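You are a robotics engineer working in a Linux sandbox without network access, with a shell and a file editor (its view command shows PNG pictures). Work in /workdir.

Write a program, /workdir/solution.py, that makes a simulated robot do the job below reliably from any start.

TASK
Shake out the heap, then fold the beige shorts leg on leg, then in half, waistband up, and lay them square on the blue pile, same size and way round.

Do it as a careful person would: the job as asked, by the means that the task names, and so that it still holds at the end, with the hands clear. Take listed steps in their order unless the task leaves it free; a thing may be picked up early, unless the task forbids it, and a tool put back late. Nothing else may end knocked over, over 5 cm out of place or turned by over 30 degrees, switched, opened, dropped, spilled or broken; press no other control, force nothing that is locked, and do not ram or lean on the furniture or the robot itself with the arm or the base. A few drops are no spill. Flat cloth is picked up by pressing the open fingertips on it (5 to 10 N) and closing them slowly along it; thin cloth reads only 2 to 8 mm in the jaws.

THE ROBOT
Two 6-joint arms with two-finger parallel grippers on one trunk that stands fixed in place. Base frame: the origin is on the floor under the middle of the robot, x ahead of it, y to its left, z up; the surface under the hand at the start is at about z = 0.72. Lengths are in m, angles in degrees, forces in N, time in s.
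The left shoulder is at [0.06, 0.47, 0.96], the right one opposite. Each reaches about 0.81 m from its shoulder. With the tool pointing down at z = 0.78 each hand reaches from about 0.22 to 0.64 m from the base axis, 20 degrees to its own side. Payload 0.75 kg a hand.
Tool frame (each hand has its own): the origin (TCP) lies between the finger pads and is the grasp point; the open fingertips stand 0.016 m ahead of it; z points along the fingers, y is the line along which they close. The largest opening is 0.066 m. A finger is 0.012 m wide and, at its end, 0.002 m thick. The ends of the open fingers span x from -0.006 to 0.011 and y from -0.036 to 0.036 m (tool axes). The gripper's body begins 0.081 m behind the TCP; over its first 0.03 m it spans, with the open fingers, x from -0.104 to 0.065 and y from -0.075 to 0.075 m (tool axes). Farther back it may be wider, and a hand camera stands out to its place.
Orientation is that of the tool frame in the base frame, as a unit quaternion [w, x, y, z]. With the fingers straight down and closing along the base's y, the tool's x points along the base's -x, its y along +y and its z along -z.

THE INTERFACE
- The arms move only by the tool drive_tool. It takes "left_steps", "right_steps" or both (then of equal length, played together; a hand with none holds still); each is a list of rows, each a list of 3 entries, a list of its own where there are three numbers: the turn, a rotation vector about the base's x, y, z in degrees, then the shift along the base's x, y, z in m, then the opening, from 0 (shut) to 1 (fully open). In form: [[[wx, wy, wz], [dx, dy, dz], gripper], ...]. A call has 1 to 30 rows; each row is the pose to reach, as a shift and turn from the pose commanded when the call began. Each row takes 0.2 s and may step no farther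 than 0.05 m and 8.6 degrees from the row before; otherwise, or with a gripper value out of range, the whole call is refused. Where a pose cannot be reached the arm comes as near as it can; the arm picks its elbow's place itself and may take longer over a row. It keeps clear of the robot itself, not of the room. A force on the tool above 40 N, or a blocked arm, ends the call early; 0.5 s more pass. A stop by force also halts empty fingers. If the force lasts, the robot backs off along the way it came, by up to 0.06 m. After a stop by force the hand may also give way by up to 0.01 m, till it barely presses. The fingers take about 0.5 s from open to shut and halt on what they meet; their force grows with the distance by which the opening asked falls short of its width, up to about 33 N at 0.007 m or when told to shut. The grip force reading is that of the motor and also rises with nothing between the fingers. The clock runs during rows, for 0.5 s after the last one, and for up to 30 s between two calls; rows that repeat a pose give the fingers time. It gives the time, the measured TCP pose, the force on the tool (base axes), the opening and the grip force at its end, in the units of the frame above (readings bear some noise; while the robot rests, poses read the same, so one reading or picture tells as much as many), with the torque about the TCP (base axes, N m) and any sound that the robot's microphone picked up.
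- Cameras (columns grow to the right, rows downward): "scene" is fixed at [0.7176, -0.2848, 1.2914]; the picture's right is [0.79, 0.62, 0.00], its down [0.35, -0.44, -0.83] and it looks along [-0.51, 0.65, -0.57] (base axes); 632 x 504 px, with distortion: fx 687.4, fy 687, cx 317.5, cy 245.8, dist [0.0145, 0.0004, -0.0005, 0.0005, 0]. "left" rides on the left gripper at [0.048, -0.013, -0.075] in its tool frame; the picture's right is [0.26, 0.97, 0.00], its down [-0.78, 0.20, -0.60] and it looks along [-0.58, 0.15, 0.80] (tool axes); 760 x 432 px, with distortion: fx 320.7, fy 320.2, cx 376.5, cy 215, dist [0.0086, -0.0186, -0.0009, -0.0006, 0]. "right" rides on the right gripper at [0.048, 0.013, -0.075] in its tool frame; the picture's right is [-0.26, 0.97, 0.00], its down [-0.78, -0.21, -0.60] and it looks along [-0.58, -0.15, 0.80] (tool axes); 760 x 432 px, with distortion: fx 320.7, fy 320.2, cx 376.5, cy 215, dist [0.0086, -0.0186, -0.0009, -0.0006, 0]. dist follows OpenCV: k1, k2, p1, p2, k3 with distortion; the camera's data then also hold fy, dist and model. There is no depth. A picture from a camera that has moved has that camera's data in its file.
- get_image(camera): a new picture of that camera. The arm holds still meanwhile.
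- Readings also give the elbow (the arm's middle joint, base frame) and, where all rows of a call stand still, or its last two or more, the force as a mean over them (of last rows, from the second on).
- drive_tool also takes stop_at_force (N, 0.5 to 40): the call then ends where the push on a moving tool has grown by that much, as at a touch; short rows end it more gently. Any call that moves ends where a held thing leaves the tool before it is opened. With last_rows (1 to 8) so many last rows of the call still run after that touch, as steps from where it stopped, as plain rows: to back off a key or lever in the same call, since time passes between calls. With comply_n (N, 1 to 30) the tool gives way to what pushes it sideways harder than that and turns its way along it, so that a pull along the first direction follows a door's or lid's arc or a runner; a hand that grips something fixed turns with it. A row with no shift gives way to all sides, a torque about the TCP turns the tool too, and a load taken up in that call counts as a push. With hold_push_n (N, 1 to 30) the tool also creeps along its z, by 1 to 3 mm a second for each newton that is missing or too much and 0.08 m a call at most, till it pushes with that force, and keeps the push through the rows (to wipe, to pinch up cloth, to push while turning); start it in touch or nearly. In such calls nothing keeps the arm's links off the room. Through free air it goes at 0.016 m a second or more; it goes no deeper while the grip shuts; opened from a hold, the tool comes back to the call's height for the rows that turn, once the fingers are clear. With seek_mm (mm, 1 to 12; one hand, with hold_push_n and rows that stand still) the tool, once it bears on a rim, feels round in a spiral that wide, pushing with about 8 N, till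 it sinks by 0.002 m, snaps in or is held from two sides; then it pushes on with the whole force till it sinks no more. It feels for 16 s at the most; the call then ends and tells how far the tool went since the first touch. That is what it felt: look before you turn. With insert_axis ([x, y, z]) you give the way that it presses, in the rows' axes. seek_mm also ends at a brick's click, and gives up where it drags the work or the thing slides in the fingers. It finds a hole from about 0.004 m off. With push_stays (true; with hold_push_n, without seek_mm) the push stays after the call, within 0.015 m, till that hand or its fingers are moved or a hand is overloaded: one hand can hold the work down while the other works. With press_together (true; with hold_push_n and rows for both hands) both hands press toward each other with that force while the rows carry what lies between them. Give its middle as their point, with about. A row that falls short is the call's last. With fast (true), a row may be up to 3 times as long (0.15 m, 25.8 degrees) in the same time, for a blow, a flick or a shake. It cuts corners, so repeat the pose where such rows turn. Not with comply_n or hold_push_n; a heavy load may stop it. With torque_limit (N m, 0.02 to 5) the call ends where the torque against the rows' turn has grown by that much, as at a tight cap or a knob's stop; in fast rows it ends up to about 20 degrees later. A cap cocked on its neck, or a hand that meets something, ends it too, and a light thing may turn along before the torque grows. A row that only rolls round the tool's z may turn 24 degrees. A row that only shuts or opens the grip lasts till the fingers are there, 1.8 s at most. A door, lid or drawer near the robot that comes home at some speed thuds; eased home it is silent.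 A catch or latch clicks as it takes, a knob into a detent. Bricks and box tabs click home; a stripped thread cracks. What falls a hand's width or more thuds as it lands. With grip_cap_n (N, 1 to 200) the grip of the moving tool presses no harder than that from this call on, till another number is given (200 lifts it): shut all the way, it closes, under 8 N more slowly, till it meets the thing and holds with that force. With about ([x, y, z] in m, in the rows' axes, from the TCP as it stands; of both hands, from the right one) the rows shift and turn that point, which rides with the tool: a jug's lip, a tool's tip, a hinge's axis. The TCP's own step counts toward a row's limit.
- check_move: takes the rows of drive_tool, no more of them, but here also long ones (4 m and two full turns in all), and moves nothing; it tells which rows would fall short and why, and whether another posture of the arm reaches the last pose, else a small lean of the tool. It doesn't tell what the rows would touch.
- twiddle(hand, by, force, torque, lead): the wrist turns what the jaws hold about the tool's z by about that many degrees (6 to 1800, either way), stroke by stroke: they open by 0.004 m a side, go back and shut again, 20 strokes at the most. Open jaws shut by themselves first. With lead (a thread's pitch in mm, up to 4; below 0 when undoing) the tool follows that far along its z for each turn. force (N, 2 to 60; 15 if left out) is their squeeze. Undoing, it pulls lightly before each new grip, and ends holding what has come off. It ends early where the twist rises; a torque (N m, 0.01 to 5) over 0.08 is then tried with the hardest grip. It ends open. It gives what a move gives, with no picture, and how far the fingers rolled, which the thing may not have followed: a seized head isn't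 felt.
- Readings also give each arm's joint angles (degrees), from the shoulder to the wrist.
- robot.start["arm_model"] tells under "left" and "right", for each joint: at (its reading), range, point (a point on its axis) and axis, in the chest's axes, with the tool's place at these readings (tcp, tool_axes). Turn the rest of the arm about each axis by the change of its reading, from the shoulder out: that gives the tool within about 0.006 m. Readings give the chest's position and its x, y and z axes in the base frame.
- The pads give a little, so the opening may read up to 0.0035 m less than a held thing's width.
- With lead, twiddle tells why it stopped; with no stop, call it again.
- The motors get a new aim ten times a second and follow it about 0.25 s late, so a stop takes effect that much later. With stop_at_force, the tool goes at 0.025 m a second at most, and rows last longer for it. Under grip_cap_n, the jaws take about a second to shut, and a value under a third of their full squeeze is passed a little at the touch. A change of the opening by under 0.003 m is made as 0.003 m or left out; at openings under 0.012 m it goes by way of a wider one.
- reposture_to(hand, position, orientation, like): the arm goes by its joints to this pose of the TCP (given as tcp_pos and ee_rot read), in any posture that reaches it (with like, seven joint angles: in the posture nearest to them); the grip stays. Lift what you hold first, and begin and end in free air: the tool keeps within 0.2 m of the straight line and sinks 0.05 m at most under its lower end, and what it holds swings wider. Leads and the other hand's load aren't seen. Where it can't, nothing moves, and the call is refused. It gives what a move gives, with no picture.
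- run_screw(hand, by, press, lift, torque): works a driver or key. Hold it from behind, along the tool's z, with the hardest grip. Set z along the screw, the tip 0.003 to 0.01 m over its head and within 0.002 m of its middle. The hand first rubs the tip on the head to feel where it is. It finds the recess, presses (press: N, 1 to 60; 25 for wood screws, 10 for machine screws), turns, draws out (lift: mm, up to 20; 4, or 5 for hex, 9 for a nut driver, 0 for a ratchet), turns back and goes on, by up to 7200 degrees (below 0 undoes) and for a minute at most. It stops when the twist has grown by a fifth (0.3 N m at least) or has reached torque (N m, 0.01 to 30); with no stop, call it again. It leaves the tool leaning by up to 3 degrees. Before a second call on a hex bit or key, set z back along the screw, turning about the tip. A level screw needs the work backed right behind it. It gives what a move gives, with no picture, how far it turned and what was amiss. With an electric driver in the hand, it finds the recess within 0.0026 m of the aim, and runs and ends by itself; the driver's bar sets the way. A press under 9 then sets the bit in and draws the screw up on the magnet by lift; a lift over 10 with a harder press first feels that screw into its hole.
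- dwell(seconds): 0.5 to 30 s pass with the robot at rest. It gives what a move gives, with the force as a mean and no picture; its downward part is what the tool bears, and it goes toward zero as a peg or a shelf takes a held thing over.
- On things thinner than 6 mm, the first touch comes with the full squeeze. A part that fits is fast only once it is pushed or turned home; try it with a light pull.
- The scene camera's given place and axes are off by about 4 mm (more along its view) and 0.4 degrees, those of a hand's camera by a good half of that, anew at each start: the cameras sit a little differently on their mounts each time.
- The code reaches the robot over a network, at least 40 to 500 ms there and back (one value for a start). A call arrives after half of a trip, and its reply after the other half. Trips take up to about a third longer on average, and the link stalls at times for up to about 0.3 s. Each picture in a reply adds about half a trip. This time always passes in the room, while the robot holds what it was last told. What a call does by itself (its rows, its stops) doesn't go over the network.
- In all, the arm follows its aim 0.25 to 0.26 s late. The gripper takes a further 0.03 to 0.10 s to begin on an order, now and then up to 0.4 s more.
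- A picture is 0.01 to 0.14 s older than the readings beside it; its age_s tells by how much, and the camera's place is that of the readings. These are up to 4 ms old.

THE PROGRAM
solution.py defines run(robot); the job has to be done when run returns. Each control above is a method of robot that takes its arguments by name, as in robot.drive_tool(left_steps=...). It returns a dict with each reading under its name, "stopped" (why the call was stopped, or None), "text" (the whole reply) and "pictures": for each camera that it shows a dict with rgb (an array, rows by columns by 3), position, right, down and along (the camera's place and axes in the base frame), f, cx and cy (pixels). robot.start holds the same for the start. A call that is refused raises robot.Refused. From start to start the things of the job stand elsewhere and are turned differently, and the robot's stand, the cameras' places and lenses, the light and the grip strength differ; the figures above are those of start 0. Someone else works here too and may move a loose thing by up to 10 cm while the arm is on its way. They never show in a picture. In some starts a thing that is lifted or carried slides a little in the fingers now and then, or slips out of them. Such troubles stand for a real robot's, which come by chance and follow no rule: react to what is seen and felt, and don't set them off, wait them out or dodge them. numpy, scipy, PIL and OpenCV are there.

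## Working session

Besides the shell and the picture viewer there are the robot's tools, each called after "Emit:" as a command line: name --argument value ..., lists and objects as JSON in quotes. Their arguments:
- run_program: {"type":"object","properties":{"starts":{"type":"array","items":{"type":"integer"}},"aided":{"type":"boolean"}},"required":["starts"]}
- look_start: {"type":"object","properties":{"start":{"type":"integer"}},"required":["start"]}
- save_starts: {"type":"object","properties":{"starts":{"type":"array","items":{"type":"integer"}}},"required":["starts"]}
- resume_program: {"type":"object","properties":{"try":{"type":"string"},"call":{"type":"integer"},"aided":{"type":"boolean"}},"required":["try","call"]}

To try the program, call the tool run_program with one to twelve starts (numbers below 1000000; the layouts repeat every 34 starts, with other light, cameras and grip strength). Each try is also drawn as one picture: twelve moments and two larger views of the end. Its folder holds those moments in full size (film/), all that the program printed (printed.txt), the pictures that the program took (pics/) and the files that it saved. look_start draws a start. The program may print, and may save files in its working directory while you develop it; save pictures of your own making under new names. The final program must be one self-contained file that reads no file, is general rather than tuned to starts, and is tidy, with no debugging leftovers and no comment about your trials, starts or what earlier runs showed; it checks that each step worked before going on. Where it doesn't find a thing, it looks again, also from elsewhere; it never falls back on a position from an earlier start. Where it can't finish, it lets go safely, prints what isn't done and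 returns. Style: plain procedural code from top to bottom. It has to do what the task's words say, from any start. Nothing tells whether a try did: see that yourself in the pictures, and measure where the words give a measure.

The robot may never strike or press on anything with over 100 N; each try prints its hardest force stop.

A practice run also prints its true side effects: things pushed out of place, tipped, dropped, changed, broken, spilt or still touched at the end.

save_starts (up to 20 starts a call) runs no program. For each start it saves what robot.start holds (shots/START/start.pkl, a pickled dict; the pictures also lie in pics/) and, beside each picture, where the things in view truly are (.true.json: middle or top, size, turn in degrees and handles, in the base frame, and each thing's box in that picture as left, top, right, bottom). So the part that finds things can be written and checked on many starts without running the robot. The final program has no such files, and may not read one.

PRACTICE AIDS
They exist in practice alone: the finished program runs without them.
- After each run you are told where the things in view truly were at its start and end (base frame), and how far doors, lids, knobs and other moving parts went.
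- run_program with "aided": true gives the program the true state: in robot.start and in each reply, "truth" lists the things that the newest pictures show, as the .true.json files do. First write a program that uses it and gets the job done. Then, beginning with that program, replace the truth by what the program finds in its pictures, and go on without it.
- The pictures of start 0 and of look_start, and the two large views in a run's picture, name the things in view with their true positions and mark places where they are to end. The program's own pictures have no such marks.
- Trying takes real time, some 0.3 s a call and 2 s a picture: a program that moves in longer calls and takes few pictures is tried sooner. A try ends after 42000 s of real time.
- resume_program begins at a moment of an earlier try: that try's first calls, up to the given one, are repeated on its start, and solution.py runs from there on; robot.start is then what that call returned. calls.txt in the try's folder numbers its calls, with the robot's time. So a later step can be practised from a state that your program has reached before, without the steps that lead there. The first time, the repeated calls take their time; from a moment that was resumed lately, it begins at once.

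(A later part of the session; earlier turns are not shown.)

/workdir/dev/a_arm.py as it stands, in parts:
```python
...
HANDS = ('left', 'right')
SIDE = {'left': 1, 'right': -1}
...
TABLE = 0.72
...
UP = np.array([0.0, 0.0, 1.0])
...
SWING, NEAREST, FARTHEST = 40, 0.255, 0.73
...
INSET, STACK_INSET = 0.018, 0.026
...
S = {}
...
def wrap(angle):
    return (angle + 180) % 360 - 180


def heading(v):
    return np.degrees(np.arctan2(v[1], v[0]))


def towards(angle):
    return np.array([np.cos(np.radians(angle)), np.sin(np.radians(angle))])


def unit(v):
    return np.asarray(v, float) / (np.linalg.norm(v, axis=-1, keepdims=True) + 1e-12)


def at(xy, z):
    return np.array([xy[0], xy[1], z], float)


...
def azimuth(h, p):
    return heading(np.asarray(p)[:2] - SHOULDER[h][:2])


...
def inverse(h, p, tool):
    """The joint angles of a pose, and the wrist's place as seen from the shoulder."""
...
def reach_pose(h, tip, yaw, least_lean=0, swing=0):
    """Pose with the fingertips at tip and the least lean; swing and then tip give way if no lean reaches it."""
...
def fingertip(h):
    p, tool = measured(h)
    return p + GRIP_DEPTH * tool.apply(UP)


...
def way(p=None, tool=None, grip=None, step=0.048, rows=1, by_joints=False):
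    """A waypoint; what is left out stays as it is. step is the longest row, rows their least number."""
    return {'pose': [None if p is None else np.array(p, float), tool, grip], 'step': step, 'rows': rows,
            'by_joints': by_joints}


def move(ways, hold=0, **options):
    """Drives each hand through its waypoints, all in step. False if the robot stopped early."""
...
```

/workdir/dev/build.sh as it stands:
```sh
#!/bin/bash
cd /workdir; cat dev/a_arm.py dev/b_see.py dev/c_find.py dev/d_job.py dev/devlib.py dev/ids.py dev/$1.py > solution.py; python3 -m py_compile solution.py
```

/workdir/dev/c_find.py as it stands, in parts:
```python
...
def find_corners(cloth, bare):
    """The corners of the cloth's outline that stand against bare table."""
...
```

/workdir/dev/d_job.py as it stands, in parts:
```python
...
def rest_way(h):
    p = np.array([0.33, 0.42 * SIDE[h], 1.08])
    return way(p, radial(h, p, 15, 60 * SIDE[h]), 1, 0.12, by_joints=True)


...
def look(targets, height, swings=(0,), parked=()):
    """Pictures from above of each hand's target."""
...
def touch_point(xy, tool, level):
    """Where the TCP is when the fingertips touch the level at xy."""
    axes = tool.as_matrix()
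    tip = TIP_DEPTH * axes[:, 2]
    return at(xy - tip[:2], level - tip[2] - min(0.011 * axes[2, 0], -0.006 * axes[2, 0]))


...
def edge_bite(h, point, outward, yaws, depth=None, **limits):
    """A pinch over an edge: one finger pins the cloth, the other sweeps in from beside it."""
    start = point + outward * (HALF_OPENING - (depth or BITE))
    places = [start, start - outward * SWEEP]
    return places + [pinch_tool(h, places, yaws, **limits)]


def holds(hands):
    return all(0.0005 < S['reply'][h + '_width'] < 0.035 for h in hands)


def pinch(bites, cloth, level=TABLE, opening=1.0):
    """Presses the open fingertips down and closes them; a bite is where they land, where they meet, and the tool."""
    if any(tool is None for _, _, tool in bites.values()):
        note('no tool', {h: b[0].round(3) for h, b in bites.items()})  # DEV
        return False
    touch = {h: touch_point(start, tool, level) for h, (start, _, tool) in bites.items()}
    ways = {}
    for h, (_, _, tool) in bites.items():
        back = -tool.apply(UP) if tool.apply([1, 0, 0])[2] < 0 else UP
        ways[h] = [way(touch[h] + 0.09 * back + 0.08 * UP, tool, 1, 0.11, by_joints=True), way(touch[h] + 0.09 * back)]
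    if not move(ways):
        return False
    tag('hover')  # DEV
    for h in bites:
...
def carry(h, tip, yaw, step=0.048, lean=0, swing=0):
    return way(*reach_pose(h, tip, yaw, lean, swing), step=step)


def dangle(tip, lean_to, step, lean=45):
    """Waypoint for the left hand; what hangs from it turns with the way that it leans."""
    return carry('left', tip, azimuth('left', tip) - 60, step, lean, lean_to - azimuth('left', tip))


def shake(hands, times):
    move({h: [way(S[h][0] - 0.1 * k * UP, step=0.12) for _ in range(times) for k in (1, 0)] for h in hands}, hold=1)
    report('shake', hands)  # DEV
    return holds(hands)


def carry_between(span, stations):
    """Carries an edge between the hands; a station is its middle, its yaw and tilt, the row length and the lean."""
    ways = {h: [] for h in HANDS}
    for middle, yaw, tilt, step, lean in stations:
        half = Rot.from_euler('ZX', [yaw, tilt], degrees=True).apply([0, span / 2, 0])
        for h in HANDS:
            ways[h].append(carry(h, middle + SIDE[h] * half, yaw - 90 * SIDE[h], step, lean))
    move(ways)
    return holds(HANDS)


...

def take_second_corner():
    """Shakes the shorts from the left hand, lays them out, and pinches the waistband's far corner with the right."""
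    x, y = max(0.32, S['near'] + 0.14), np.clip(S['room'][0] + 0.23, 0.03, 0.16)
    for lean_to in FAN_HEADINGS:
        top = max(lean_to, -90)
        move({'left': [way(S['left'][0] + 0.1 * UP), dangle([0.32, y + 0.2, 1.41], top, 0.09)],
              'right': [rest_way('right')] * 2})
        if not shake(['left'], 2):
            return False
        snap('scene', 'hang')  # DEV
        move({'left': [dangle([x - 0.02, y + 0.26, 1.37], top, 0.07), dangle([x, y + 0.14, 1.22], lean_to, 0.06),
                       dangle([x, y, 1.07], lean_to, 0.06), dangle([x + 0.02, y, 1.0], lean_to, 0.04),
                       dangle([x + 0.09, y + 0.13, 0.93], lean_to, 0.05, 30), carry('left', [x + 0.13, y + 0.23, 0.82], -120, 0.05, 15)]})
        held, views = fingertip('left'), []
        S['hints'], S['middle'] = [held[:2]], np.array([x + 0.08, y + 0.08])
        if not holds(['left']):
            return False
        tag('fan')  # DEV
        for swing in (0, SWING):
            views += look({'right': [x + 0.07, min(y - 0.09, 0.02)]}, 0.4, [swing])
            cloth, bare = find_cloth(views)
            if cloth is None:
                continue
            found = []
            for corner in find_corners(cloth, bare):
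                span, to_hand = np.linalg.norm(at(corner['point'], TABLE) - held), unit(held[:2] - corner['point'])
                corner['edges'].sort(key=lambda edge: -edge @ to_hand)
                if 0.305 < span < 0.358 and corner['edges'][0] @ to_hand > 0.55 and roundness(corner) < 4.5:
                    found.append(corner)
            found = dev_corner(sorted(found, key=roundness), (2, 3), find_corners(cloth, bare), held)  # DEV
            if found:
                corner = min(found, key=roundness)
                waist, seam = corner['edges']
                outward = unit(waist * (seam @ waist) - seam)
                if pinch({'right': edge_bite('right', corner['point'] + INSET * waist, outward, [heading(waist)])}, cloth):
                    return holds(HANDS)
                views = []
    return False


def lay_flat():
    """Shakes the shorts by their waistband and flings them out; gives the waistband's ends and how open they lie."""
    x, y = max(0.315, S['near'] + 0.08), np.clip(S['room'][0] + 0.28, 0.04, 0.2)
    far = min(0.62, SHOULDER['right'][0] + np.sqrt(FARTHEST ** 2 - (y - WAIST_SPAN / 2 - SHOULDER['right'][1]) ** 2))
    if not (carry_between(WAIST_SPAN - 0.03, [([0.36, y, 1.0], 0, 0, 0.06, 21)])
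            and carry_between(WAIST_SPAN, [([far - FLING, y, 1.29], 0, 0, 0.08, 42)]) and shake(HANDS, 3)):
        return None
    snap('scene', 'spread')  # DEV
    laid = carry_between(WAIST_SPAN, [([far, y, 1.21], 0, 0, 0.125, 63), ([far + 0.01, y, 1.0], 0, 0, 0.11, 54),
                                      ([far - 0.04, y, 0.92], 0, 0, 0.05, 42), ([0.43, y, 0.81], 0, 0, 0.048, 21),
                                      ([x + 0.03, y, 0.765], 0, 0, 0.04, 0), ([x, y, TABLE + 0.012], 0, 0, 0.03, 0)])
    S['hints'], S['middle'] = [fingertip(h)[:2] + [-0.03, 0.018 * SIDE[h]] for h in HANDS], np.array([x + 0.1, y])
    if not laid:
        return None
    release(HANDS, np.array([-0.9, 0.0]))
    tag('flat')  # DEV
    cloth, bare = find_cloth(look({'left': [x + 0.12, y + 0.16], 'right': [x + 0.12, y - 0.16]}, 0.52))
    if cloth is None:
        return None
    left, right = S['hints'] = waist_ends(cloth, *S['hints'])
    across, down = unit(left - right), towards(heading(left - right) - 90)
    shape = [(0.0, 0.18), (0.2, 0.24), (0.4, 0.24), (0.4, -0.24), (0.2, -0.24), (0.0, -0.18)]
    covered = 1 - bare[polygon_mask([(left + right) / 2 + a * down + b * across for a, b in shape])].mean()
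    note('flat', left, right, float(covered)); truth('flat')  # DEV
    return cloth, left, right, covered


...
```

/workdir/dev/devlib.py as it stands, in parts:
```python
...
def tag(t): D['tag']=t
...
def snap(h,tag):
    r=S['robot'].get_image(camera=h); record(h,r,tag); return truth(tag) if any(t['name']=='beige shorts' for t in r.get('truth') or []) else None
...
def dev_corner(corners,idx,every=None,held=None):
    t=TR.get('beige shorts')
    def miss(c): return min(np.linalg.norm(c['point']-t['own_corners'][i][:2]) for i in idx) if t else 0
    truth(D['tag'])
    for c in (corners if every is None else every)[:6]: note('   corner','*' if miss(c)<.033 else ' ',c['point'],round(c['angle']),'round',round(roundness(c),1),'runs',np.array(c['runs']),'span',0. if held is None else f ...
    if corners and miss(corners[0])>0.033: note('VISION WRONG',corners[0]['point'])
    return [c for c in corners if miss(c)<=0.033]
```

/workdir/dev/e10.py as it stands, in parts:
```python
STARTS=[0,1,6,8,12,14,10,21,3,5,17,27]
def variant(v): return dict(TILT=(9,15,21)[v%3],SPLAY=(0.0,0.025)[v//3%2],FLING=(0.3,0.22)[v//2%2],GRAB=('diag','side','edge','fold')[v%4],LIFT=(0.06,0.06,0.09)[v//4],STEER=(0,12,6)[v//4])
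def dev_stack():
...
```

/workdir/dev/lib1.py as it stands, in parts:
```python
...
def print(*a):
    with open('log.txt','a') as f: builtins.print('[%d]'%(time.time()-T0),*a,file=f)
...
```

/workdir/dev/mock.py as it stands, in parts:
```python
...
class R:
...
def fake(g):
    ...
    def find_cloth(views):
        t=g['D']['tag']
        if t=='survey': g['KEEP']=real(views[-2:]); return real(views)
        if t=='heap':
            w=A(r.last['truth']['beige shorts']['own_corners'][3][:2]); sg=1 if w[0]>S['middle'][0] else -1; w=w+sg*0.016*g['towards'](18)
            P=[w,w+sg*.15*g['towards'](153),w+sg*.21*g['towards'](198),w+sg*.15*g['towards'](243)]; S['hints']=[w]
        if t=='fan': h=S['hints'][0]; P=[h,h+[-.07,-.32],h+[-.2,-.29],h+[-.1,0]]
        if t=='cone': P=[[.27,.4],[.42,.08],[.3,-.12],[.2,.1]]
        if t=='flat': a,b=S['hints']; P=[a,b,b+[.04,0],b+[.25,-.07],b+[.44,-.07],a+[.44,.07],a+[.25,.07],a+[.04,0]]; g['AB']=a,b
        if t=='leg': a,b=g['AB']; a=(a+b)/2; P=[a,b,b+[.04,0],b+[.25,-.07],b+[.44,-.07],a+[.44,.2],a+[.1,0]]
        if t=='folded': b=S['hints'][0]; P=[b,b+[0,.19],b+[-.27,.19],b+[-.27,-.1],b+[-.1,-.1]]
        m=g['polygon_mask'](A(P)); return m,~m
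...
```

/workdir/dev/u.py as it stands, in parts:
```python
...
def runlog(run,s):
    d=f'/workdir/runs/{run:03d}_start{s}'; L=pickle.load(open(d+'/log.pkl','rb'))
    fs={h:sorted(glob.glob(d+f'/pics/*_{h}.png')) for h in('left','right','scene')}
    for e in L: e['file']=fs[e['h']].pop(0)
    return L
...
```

View /workdir/tmp/a.png

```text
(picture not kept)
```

```bash
cd /workdir/dev; cat > t_z.py <<'E'
from t_base import *
def slit(R,k=45):
    d=R.apply([-np.sin(np.radians(k)),0,np.cos(np.radians(k))]); s=R.apply([np.cos(np.radians(k)),0,np.sin(np.radians(k))]); ax=np.cross(d,-UP); a=np.arccos(-d[2])
    return heading(Rot.from_rotvec(unit(ax)*a).apply(s)),np.degrees(a)
if __name__=='__main__':
  for run in map(int,sys.argv[1:]):
    for s in [0,1,6,8,12,14,10,21,3,5,17,27]:
        out=''
        for e in runlog(run,s):
            t=e['truth'].get('beige shorts')
            if e['tag']=='hang' and t:
                R=Rot.from_quat(np.roll(e['reply']['left_ee_rot'],-1)); C=np.array(t['own_corners']); C=C-C[3]; m,b=slit(R)
                out+=' | tw%4.0f bend%4.0f model%4.0f W2%4.0f H1%4.0f'%(-e['reply']['left_joint angles'][6],b,m,wrap(heading(C[2])-m),wrap(heading(C[0])-m))
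        print(run,'%2d'%s,out)
E
python3 t_z.py 16 9; python3 - <<'E'
from t_z import *
S['fit']={'left':np.zeros(12)}
for tip in ([0.36,0.25,1.41],[0.3,0.25,1.25],[0.45,0.17,1.05],[0.66,0.17,0.88]):
  for sw in (0,-25,-45):
    o=''
    for tw in (-160,160,140):
        p,R=reach_pose('left',tip,azimuth('left',tip)+tw,45,sw); q=inverse('left',p,R)[0]; o+=' | tw%4d q%s slit %4.0f bend %3.0f'%(tw,q[3:].round(),*slit(R))
    print(tip,sw,o)
E
```

```text
16  0  | tw 109 bend  61 model  -7 W2-129 H1 -58 | tw  58 bend  92 model  40 W2-158 H1 -85 | tw  58 bend  88 model  50 W2-140 H1 -64
16  1  | tw  63 bend  83 model  47 W2-112 H1 -12 | tw 113 bend  55 model  -8 W2  13 H1 161 | tw  63 bend  87 model  37 W2 -42 H1 101
16  6  | tw  62 bend  84 model  47 W2-120 H1 -34 | tw  62 bend  84 model  48 W2 -55 H1  15 | tw 112 bend  52 model   1 W2   0 H1 133
16  8  | tw  59 bend  94 model  31 W2 -99 H1  -7 | tw 110 bend  62 model -14 W2 -54 H1  37 | tw  60 bend  85 model  50 W2-113 H1 -36
16 12  | tw 109 bend  62 model -15 W2 -47 H1  57 | tw  58 bend  95 model  29 W2 -82 H1   6 | tw  58 bend  86 model  48 W2 -94 H1  -9
16 14  | tw  61 bend  87 model  47 W2 -99 H1 -22 | tw 109 bend  60 model  -8 W2  -2 H1 160 | tw  60 bend  92 model  39 W2 -31 H1 129
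16 10  | tw  61 bend  88 model  46 W2 -82 H1  23 | tw  61 bend  95 model  31 W2  10 H1 134 | tw 110 bend  62 model -14 W2   4 H1 133
16 21  | tw  58 bend  91 model  45 W2 -57 H1  61 | tw 110 bend  60 model  -3 W2 -30 H1  61 | tw  58 bend  89 model  47 W2 -68 H1  33
16  3  | tw 111 bend  60 model -18 W2 -25 H1 103 | tw  61 bend  93 model  26 W2 -99 H1  -7 | tw  62 bend  82 model  48 W2 -84 H1  50
16  5  | tw  65 bend  83 model  43 W2 -99 H1  40 | tw 114 bend  61 model -20 W2  10 H1 101 | tw  64 bend  95 model  22 W2 -65 H1  31
16 17  | tw  63 bend  86 model  44 W2  -0 H1 111 | tw  63 bend  98 model  23 W2 -15 H1  92 | tw 113 bend  63 model -20 W2   7 H1 108
16 27  | tw  63 bend  96 model  27 W2   6 H1 114 | tw 112 bend  63 model -17 W2 -74 H1  17 | tw  63 bend  87 model  44 W2-123 H1 -21
9  0  | tw-121 bend  60 model -79 W2 -40 H1 103
9  1  | tw  13 bend 121 model 107 W2  36 H1 126
9  6  | tw 103 bend  71 model  -3 W2 -38 H1  23
9  8  | tw-121 bend  60 model -79 W2  43 H1-146
9 12  | tw-169 bend  33 model -53 W2  17 H1 140
9 14  | tw 102 bend  71 model  -3 W2 -56 H1  11
9 10 
9 21  | tw-167 bend  32 model -54 W2  33 H1  89
9  3  | tw -79 bend  90 model-111 W2  70 H1  92
9  5  | tw-119 bend  60 model -80 W2  50 H1 126
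9 17  | tw  14 bend 121 model 107 W2 -95 H1  -3
9 27  | tw 104 bend  71 model  -3 W2  -6 H1  77
[0.36, 0.25, 1.41] 0  | tw-160 q[ -0.  87. 160.] slit  -24 bend  22 | tw 160 q[  -0.   87. -160.] slit  -49 bend  22 | tw 140 q[  -0.   87. -140.] slit  -61 bend  35
[0.36, 0.25, 1.41] -25  | tw-160 q[ -48.   77. -166.] slit  -50 bend  32 | tw 160 q[ -40.   91. -135.] slit  -73 bend  24 | tw 140 q[ -40.   91. -115.] slit  -86 bend  37
[0.36, 0.25, 1.41] -45  | tw-160 q[ -68.   94. -157.] slit  -70 bend  32 | tw 160 q[ -68.   94. -117.] slit  -92 bend  32 | tw 140 q[-68.  94. -97.] slit -103 bend  43
[0.3, 0.25, 1.25] 0  | tw-160 q[  0.  74. 160.] slit  -28 bend  14 | tw 160 q[   0.   74. -160.] slit  -57 bend  14 | tw 140 q[   0.   74. -140.] slit  -71 bend  28
[0.3, 0.25, 1.25] -25  | tw-160 q[ -29.   83. -162.] slit  -53 bend  14 | tw 160 q[ -29.   83. -122.] slit  -82 bend  14 | tw 140 q[ -29.   83. -102.] slit  -96 bend  28
[0.3, 0.25, 1.25] -45  | tw-160 q[ -42.   96. -142.] slit  -73 bend  14 | tw 160 q[ -42.   96. -102.] slit -102 bend  14 | tw 140 q[-42.  96. -82.] slit -116 bend  28
[0.45, 0.17, 1.05] 0  | tw-160 q[  0.  33. 160.] slit  -23 bend  14 | tw 160 q[   0.   33. -160.] slit  -52 bend  14 | tw 140 q[   0.   33. -140.] slit  -66 bend  28
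[0.45, 0.17, 1.05] -25  | tw-160 q[ -35.   45. -147.] slit  -48 bend  14 | tw 160 q[ -35.   45. -107.] slit  -77 bend  14 | tw 140 q[-35.  45. -87.] slit  -91 bend  28
[0.45, 0.17, 1.05] -45  | tw-160 q[ -44.   63. -125.] slit  -68 bend  14 | tw 160 q[-44.  63. -85.] slit  -97 bend  14 | tw 140 q[-44.  63. -65.] slit -111 bend  28
[0.66, 0.17, 0.88] 0  | tw-160 q[  0.  22. 160.] slit  -12 bend  14 | tw 160 q[   0.   22. -160.] slit  -41 bend  14 | tw 140 q[   0.   22. -140.] slit  -55 bend  28
[0.66, 0.17, 0.88] -25  | tw-160 q[ -38.   37. -144.] slit  -37 bend  14 | tw 160 q[ -38.   37. -104.] slit  -66 bend  14 | tw 140 q[-38.  37. -84.] slit  -80 bend  28
[0.66, 0.17, 0.88] -45  | tw-160 q[ -43.   59. -128.] slit  -57 bend  14 | tw 160 q[-43.  59. -88.] slit  -86 bend  14 | tw 140 q[-43.  59. -68.] slit -100 bend  28
```

```bash
cd /workdir; cp dev/d_job.py dev/d_job_014.py; python3 - <<'E'
import re
s=open('dev/d_job.py').read()
a=s.index('def dangle('); b=s.index('def shake(')
s=s[:a]+'''def dangle(xy, z, wrist, step):
    """Waypoint for the left hand; wrist is its twist and swing, with which what hangs from it turns."""
    return carry('left', at(xy, z), azimuth('left', xy) + wrist[0], step, 45, wrist[1])


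'''+s[b:]
s=s.replace('def carry_between(span, stations):','def carry_between(span, stations):').replace("yaw - 90 * SIDE[h], step, lean))","yaw + 90 * facing[h], step, lean))")
s=s.replace("""    ways = {h: [] for h in HANDS}
    for middle""","""    ways = {h: [] for h in HANDS}
    facing = {'left': 1 if S['reply']['left_joint angles'][6] < -60 and S['first'] else -1, 'right': 1}
    for middle""")
s=s.replace("""    touch = {h: touch_point(start""","""    S['first'] = S.get('first') and 'left' not in bites
    touch = {h: touch_point(start""")
a=s.index('def take_second_corner('); b=s.index('def lay_flat(')
s=s[:a]+'''def take_second_corner():
    """Shakes the shorts from the left hand, lays them out, and pinches the waistband's far corner with the right."""
    goal = np.array([max(0.33, S['near'] + 0.14), np.clip(S['room'][0] + 0.15, 0.0, 0.09)])
    ahead, aside = towards(DRAG), towards(DRAG + VEER)
    base = goal + 0.13 * towards(DRAG + 90)
    for wrist in WRISTS:
        move({'left': [way(S['left'][0] + 0.1 * UP), dangle(base - 0.1 * ahead, 1.41, wrist, 0.09)],
              'right': [rest_way('right')] * 2})
        if not shake(['left'], 2):
            return False
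        snap('scene', 'hang')  # DEV
        move({'left': [dangle(base - 0.36 * ahead, 1.37, wrist, 0.1), dangle(base - 0.39 * ahead, 1.26, wrist, 0.08),
                       dangle(base - 0.09 * ahead, 1.09, wrist, 0.07), dangle(base + 0.03 * ahead, 1.02, wrist, 0.06),
                       dangle(base + 0.03 * ahead + 0.1 * aside, 0.95, wrist, 0.05),
                       dangle(base + 0.03 * ahead + 0.19 * aside, 0.87, wrist, 0.05)]})
        held, views = fingertip('left'), []
        S['hints'], S['middle'], S['first'] = [held[:2]], base - 0.1 * ahead, True
        if not holds(['left']):
            return False
        tag('fan')  # DEV
        for swing in (0, SWING):
            views += look({'right': goal}, 0.4, [swing])
            cloth, bare = find_cloth(views)
            if cloth is None:
                continue
            found = []
            for corner in find_corners(cloth, bare):
                span, to_hand = np.linalg.norm(at(corner['point'], TABLE) - held), unit(held[:2] - corner['point'])
                corner['edges'].sort(key=lambda edge: -edge @ to_hand)
                if 0.28 < span < 0.37 and corner['edges'][0] @ to_hand > 0.5:
                    found.append(corner)
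            found = dev_corner(sorted(found, key=roundness), (2, 3), find_corners(cloth, bare), held)  # DEV
            if found:
                corner = min(found, key=roundness)
                waist, seam = corner['edges']
                outward = unit(waist * (seam @ waist) - seam)
                if pinch({'right': edge_bite('right', corner['point'] + (INSET + corner['blunt']) * waist, outward,
                                             [heading(waist)], leeway=40)}, cloth):
                    return holds(HANDS)
                views = []
        tag('x')  # DEV
    return False


'''+s[b:]
open('dev/d_job.py','w').write(s)
s=open('dev/e10.py').read()
s=s.replace("def variant(v): return dict(","WR=[(140,-35),(100,-35),(-160,-60)]\ndef variant(v): return dict(DRAG=(-70,-50)[v%2],VEER=(35,70)[v//2%2],WRISTS=(WR*2)[v//4:v//4+3],")
open('dev/e13.py','w').write(s)
s=open('dev/mock.py').read()
s=s.replace("P=[h,h+[-.07,-.32],h+[-.2,-.29],h+[-.1,0]]","P=[h,h+[-.3,-.02],h+[-.31,.2],h+[-.1,.15]]")
open('dev/mock.py','w').write(s)
E
dev/build.sh e13; python3 dev/mock.py 0 1 6 8 12 21 3 27
```

```text
   compute 2.3 heap
0 t 111.5 hover unreach right [0.543 0.045 0.77 ] [ 47.0869212   68.91772494  36.21762633  -1.45106317  39.80675944
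 -42.02398221]
0 time 148 x
   compute 2.2 heap
1 t 33.0 hover unreach left [0.33  0.244 1.402] None
1 t 114.3 hover unreach right [0.531 0.058 0.765] [ 47.49731009  70.01552943  35.06064689   4.09107252  39.68660099
 -42.89772303]
1 time 149 x
   compute 2.2 heap
6 t 112.3 hover unreach right [0.505 0.076 0.755] [ 51.50438786  68.71507258  40.26286949  -4.23261394  34.42185672
 -43.78572461]
6 time 148 x
   compute 2.2 heap
   compute 55.6 hover
8 t 39.3 hover unreach left [0.34  0.2   1.403] None
8 t 46.0 hover unreach left [0.314 0.226 1.4  ] None
8 t 52.7 hover unreach left [0.286 0.252 1.397] None
8 t 59.4 hover unreach left [0.259 0.279 1.394] None
8 t 66.1 hover unreach left [0.232 0.306 1.391] None
8 t 72.8 hover unreach left [0.205 0.332 1.388] None
8 t 79.5 hover unreach left [0.177 0.359 1.385] None
8 t 86.2 hover unreach left [0.15  0.386 1.381] None
8 t 92.9 hover unreach left [0.123 0.412 1.378] [ -24.86124532   -2.31063323   44.30019873   25.97797652 -162.87804426
   35.52824915]
8 t 99.6 hover unreach left [0.096 0.439 1.375] [ -23.05427049  -13.03556189   66.70501344   14.39364349 -163.11480399
   34.86285008]
8 t 106.3 hover unreach left [0.068 0.466 1.372] [  -7.65863329  -22.50845729   85.29549673    2.51147323 -159.90469219
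   33.63937708]
8 t 113.0 hover unreach left [0.056 0.473 1.259] [ 147.87535605  -29.32059159  117.06104172    3.21582038 -178.74208796
   38.3958822 ]
8 t 119.7 hover unreach left [0.064 0.465 1.255] [-49.41276422 -29.02951828 115.46131848  -5.38382887 179.16988872
  26.04329781]
8 t 126.4 hover unreach left [0.073 0.456 1.25 ] [-44.16696601 -26.90445637 112.57044893  -4.55290552 176.54092966
  23.16863462]
8 t 133.1 hover unreach left [0.081 0.448 1.246] [-42.72292807 -24.91283997 109.72378435  -4.91165672 174.00190317
  19.15339839]
8 t 139.8 hover unreach left [0.09  0.44  1.241] [-41.90735104 -23.04980964 106.93853055  -5.36546871 171.53152599
  15.08990906]
8 t 146.5 hover unreach left [0.098 0.431 1.237] [-41.3157304  -21.30842698 104.22891019  -5.83960379 169.10930898
  11.05188972]
8 t 153.2 hover unreach left [0.107 0.423 1.232] [-40.83120297 -19.68289112 101.60861509  -6.31735891 166.71652242
   7.0552765 ]
8 t 159.9 hover unreach left [0.115 0.415 1.228] [-40.40679563 -18.1686662   99.09101379  -6.79302751 164.33592153
   3.10560406]
8 t 166.6 hover unreach left [0.124 0.406 1.223] [-40.0190305  -16.76233213  96.68944249  -7.2650885  161.95158587
  -0.79534141]
8 t 173.3 hover unreach left [0.132 0.398 1.219] [-39.65481979 -15.46149302  94.41701805  -7.73305839 159.54857134
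  -4.64595999]
8 t 180.0 hover unreach left [0.141 0.39  1.214] [-39.30613844 -14.26445592  92.28690433  -8.19711159 157.11304039
  -8.44552798]
8 t 186.7 hover unreach left [0.149 0.381 1.21 ] [-38.96768008 -13.17016082  90.31194705  -8.65785847 154.63194336
 -12.19279858]
8 t 193.4 hover unreach left [0.158 0.373 1.205] [-38.63561818 -12.1778912   88.50465872  -9.11652408 152.09313496
 -15.88645332]
8 t 200.1 hover unreach left [0.166 0.365 1.201] [-38.30739508 -11.28709867  86.87686215  -9.57436226 149.48531221
 -19.52538951]
8 t 206.8 hover unreach left [0.175 0.356 1.196] [-37.98101958 -10.49721654  85.43945828 -10.03321618 146.79800973
 -23.10789241]
8 t 213.5 hover unreach left [0.183 0.348 1.192] [-37.65523961  -9.80719194  84.20210163 -10.49510208 144.02202267
 -26.632105  ]
8 t 220.2 hover unreach left [0.192 0.34  1.187] [-37.32896365  -9.21556044  83.17281104 -10.9628021  141.14904904
 -30.09630249]
8 t 226.9 hover unreach left [0.2   0.331 1.183] [-37.00155184  -8.71980505  82.35759078 -11.43951214 138.17240129
 -33.4981432 ]
8 t 233.6 hover unreach left [0.209 0.323 1.178] [-36.6727128   -8.31654113  81.7600951  -11.92881571 135.08655237
 -36.83529461]
8 t 240.3 hover unreach left [0.217 0.315 1.174] [-36.34230999  -8.00107856  81.38139315 -12.43505342 131.88760493
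 -40.10489717]
8 t 247.0 hover unreach left [0.226 0.306 1.169] [-36.01051979  -7.76734767  81.21974329 -12.96306831 128.57327799
 -43.30384857]
8 t 253.7 hover unreach left [0.234 0.298 1.165] [-35.67760426  -7.60779497  81.27054706 -13.51857243 125.14297437
 -46.42848338]
8 time 476 x
   compute 1.9 heap
12 time 148 x
   compute 1.8 heap
   compute 11.8 hover
21 t 32.2 hover unreach left [0.326 0.281 1.42 ] None
21 t 38.9 hover unreach left [0.264 0.326 1.407] None
21 t 45.6 hover unreach left [0.176 0.391 1.389] None
21 t 52.3 hover unreach left [0.089 0.456 1.37 ] [ -57.96644229  -18.61530531   79.0691138   -15.47673685 -161.66583398
   47.61043801]
21 t 59.0 hover unreach left [0.058 0.47  1.265] [ 171.07415608  -29.85884356  116.01793392   -1.94156454 -177.67348342
   80.91877984]
21 t 65.7 hover unreach left [0.074 0.458 1.248] [-41.68646274 -27.07882427 112.78273684   0.96833699 175.9902427
  75.40923536]
21 t 72.4 hover unreach left [0.091 0.446 1.24 ] [-37.41157534 -23.73173092 107.05753913  -0.59180402 171.05059813
  65.18438667]
21 t 79.1 hover unreach left [0.109 0.433 1.232] [-35.31272861 -20.90299566 101.73437189  -2.12444913 166.23310342
  55.3124989 ]
21 t 85.8 hover unreach left [0.126 0.421 1.223] [-33.7509829  -18.56595675  96.94651392  -3.5981906  161.38598463
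  45.80770098]
21 t 92.5 hover unreach left [0.144 0.409 1.215] [-32.40559104 -16.70758537  92.82215195  -5.02860507 156.37853135
  36.6539533 ]
21 t 99.2 hover unreach left [0.161 0.396 1.207] [-31.15725724 -15.32409246  89.48319615  -6.43539256 151.09817984
  27.84566048]
21 t 105.9 hover unreach left [0.179 0.384 1.199] [-29.94641797 -14.41239106  87.0362335   -7.84251875 145.45092807
  19.38720275]
21 t 112.6 hover unreach left [0.196 0.371 1.19 ] [-28.73945777 -13.96006742  85.55948772  -9.28047118 139.36541959
  11.29202341]
21 t 119.3 hover unreach left [0.214 0.359 1.182] [-27.51719892 -13.93599068  85.08911662 -10.78957301 132.79786914
   3.58135712]
21 t 126.0 hover unreach left [0.231 0.346 1.174] [-26.27164313 -14.28317414  85.60967406 -12.4213419  125.73607855
  -3.71418654]
21 t 187.9 x unreach left [0.404 0.256 1.353] [ -3.78091872  -1.87655254  64.76318426 -72.80414812  85.72550335
 175.64941482]
21 t 195.4 x unreach left [0.342 0.274 1.422] [  -0.84481192   -0.61722136   44.77813585  -74.99964513   97.13458059
 -172.33935195]
21 t 202.1 x unreach left [0.294 0.306 1.413] None
21 t 208.8 x unreach left [0.232 0.348 1.4  ] None
21 t 215.5 x unreach left [0.169 0.39  1.388] None
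21 t 222.2 x unreach left [0.106 0.432 1.376] [ -59.36662866   -9.20659289   56.92439959  -21.77515162 -164.06299192
  -14.88664286]
21 t 228.9 x unreach left [0.057 0.467 1.339] [-163.47786912  -27.03860608   99.47261973   -1.78013911 -164.00938939
  -19.00387399]
21 t 235.6 x unreach left [0.241 0.345 1.173] [-20.16191668  -9.54484406  84.14376997 -21.10659808 129.97986071
 -92.70107157]
   compute 11.4 x
21 t 252.4 x unreach left [0.326 0.281 1.42 ] None
21 t 259.1 x unreach left [0.264 0.326 1.407] None
21 t 265.8 x unreach left [0.176 0.391 1.389] None
21 t 272.5 x unreach left [0.089 0.456 1.37 ] [ -57.9851411   -18.6179131    79.07081595  -15.48363279 -161.66568661
    7.60021705]
21 t 279.2 x unreach left [0.058 0.47  1.265] [ 171.05407287  -29.85729302  116.01146346   -1.90749624 -177.67730605
   40.9523645 ]
21 t 285.9 x unreach left [0.074 0.458 1.248] [-41.70432217 -27.08088438 112.78071728   0.99602283 175.98840856
  35.43434808]
21 t 292.6 x unreach left [0.091 0.446 1.24 ] [-37.42859675 -23.73373199 107.05763191  -0.56661193 171.04968439
  25.20475508]
21 t 299.3 x unreach left [0.109 0.433 1.232] [-35.32893054 -20.90457293 101.73610425  -2.10100845 166.23323312
  15.3290268 ]
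21 t 306.0 x unreach left [0.126 0.421 1.223] [-33.76631265 -18.56677746  96.94927108  -3.57639928 161.3873578
   5.82075248]
21 t 312.7 x unreach left [0.144 0.409 1.215] [-32.41997572 -16.70734189  92.82521532  -5.00856608 156.38139824
  -3.33623632]
21 t 319.4 x unreach left [0.161 0.396 1.207] [-31.1706086  -15.32250824  89.48579645  -6.41725184 151.10280887
 -12.14751973]
21 t 326.1 x unreach left [0.179 0.384 1.199] [-29.95863264 -14.40924098  87.03762408  -7.8264035  145.45756864
 -20.60865514][13|186.0] no tool {'right': array([0.348, 0.204])}
[13|187.6] no tool {'right': array([0.348, 0.204])}
[15|244.2] no tool {'right': array([0.348, 0.204])}
[15|245.8] no tool {'right': array([0.348, 0.204])}
[26|406.2] no tool {'right': array([0.348, 0.204])}
[26|407.8] no tool {'right': array([0.348, 0.204])}

21 t 332.8 x unreach left [0.196 0.371 1.19 ] [-28.75041716 -13.95520818  85.55903233  -9.2664631  139.37426213
 -28.70612124]
21 t 339.5 x unreach left [0.214 0.359 1.182] [-27.52677027 -13.929391    85.08637323 -10.77770188 132.80901102
 -36.41860613]
21 t 346.2 x unreach left [0.231 0.346 1.174] [-26.27968255 -14.27493207  85.60445017 -12.41159367 125.74950727
 -43.7154356 ]
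21 time 408 x
   compute 1.7 heap
3 time 153 x
   compute 1.8 heap
27 t 28.3 hover unreach left [0.356 0.151 1.341] [-23.70115274  -2.42852416  66.00013879 -63.39436168  75.37878997
 172.85794477]
27 t 34.2 hover unreach left [0.346 0.193 1.421] [ -17.2581374     0.98161741   44.80723943  -64.31364281   84.13069719
 -172.26979242]
27 t 40.9 hover unreach left [0.305 0.234 1.413] None
27 t 47.6 hover unreach left [0.249 0.289 1.402] None
27 t 54.3 hover unreach left [0.193 0.345 1.391] None
27 t 61.0 hover unreach left [0.137 0.4   1.38 ] [ -71.91382579   -0.98370325   41.5645005   -45.53119897 -158.95304922
  -32.66297928]
27 t 67.7 hover unreach left [0.081 0.455 1.369] [ -88.43491004  -22.10664851   86.3794608   -17.12095099 -159.7498794
  -28.04071266]
27 time 187 x
```

```bash
cd /workdir; ls; ls dev; wc -l dev/*.py | tail -50; cat dev/build.sh
```

```text
__pycache__
dev
mont.py
pics
runs
shots
solution.py
start0
tmp
a_arm.py
a_arm_old.py
b_see.py
build.sh
c_find.py
cal.py
d_job.py
d_job_012.py
d_job_014.py
devlib.py
e1.py
e10.py
e11.py
e12.py
e13.py
e2.py
e3.py
e4.py
e5.py
e6.py
e7.py
e8.py
e9.py
fitk.py
ids.py
lay.py
lg.sh
lib0.py
lib1.py
lib2.py
mock.py
show.py
t_base.py
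t_cal.py
t_heap.py
t_top.py
t_x.py
t_y.py
t_z.py
u.py
   200 dev/a_arm.py
   151 dev/a_arm_old.py
   265 dev/b_see.py
   104 dev/c_find.py
    64 dev/cal.py
   427 dev/d_job.py
   387 dev/d_job_012.py
   421 dev/d_job_014.py
    36 dev/devlib.py
    17 dev/e1.py
    38 dev/e10.py
    32 dev/e11.py
    56 dev/e12.py
    39 dev/e13.py
    12 dev/e2.py
    28 dev/e3.py
    52 dev/e4.py
    49 dev/e5.py
   134 dev/e6.py
     9 dev/e7.py
    13 dev/e8.py
    19 dev/e9.py
    28 dev/fitk.py
     4 dev/ids.py
    19 dev/lay.py
    76 dev/lib0.py
    53 dev/lib1.py
    45 dev/lib2.py
    53 dev/mock.py
    11 dev/show.py
    28 dev/t_base.py
    27 dev/t_cal.py
    12 dev/t_heap.py
    15 dev/t_top.py
    12 dev/t_x.py
    14 dev/t_y.py
    14 dev/t_z.py
    38 dev/u.py
  3002 total
#!/bin/bash
cd /workdir; cat dev/a_arm.py dev/b_see.py dev/c_find.py dev/d_job.py dev/devlib.py dev/ids.py dev/$1.py > solution.py; python3 -m py_compile solution.py
```

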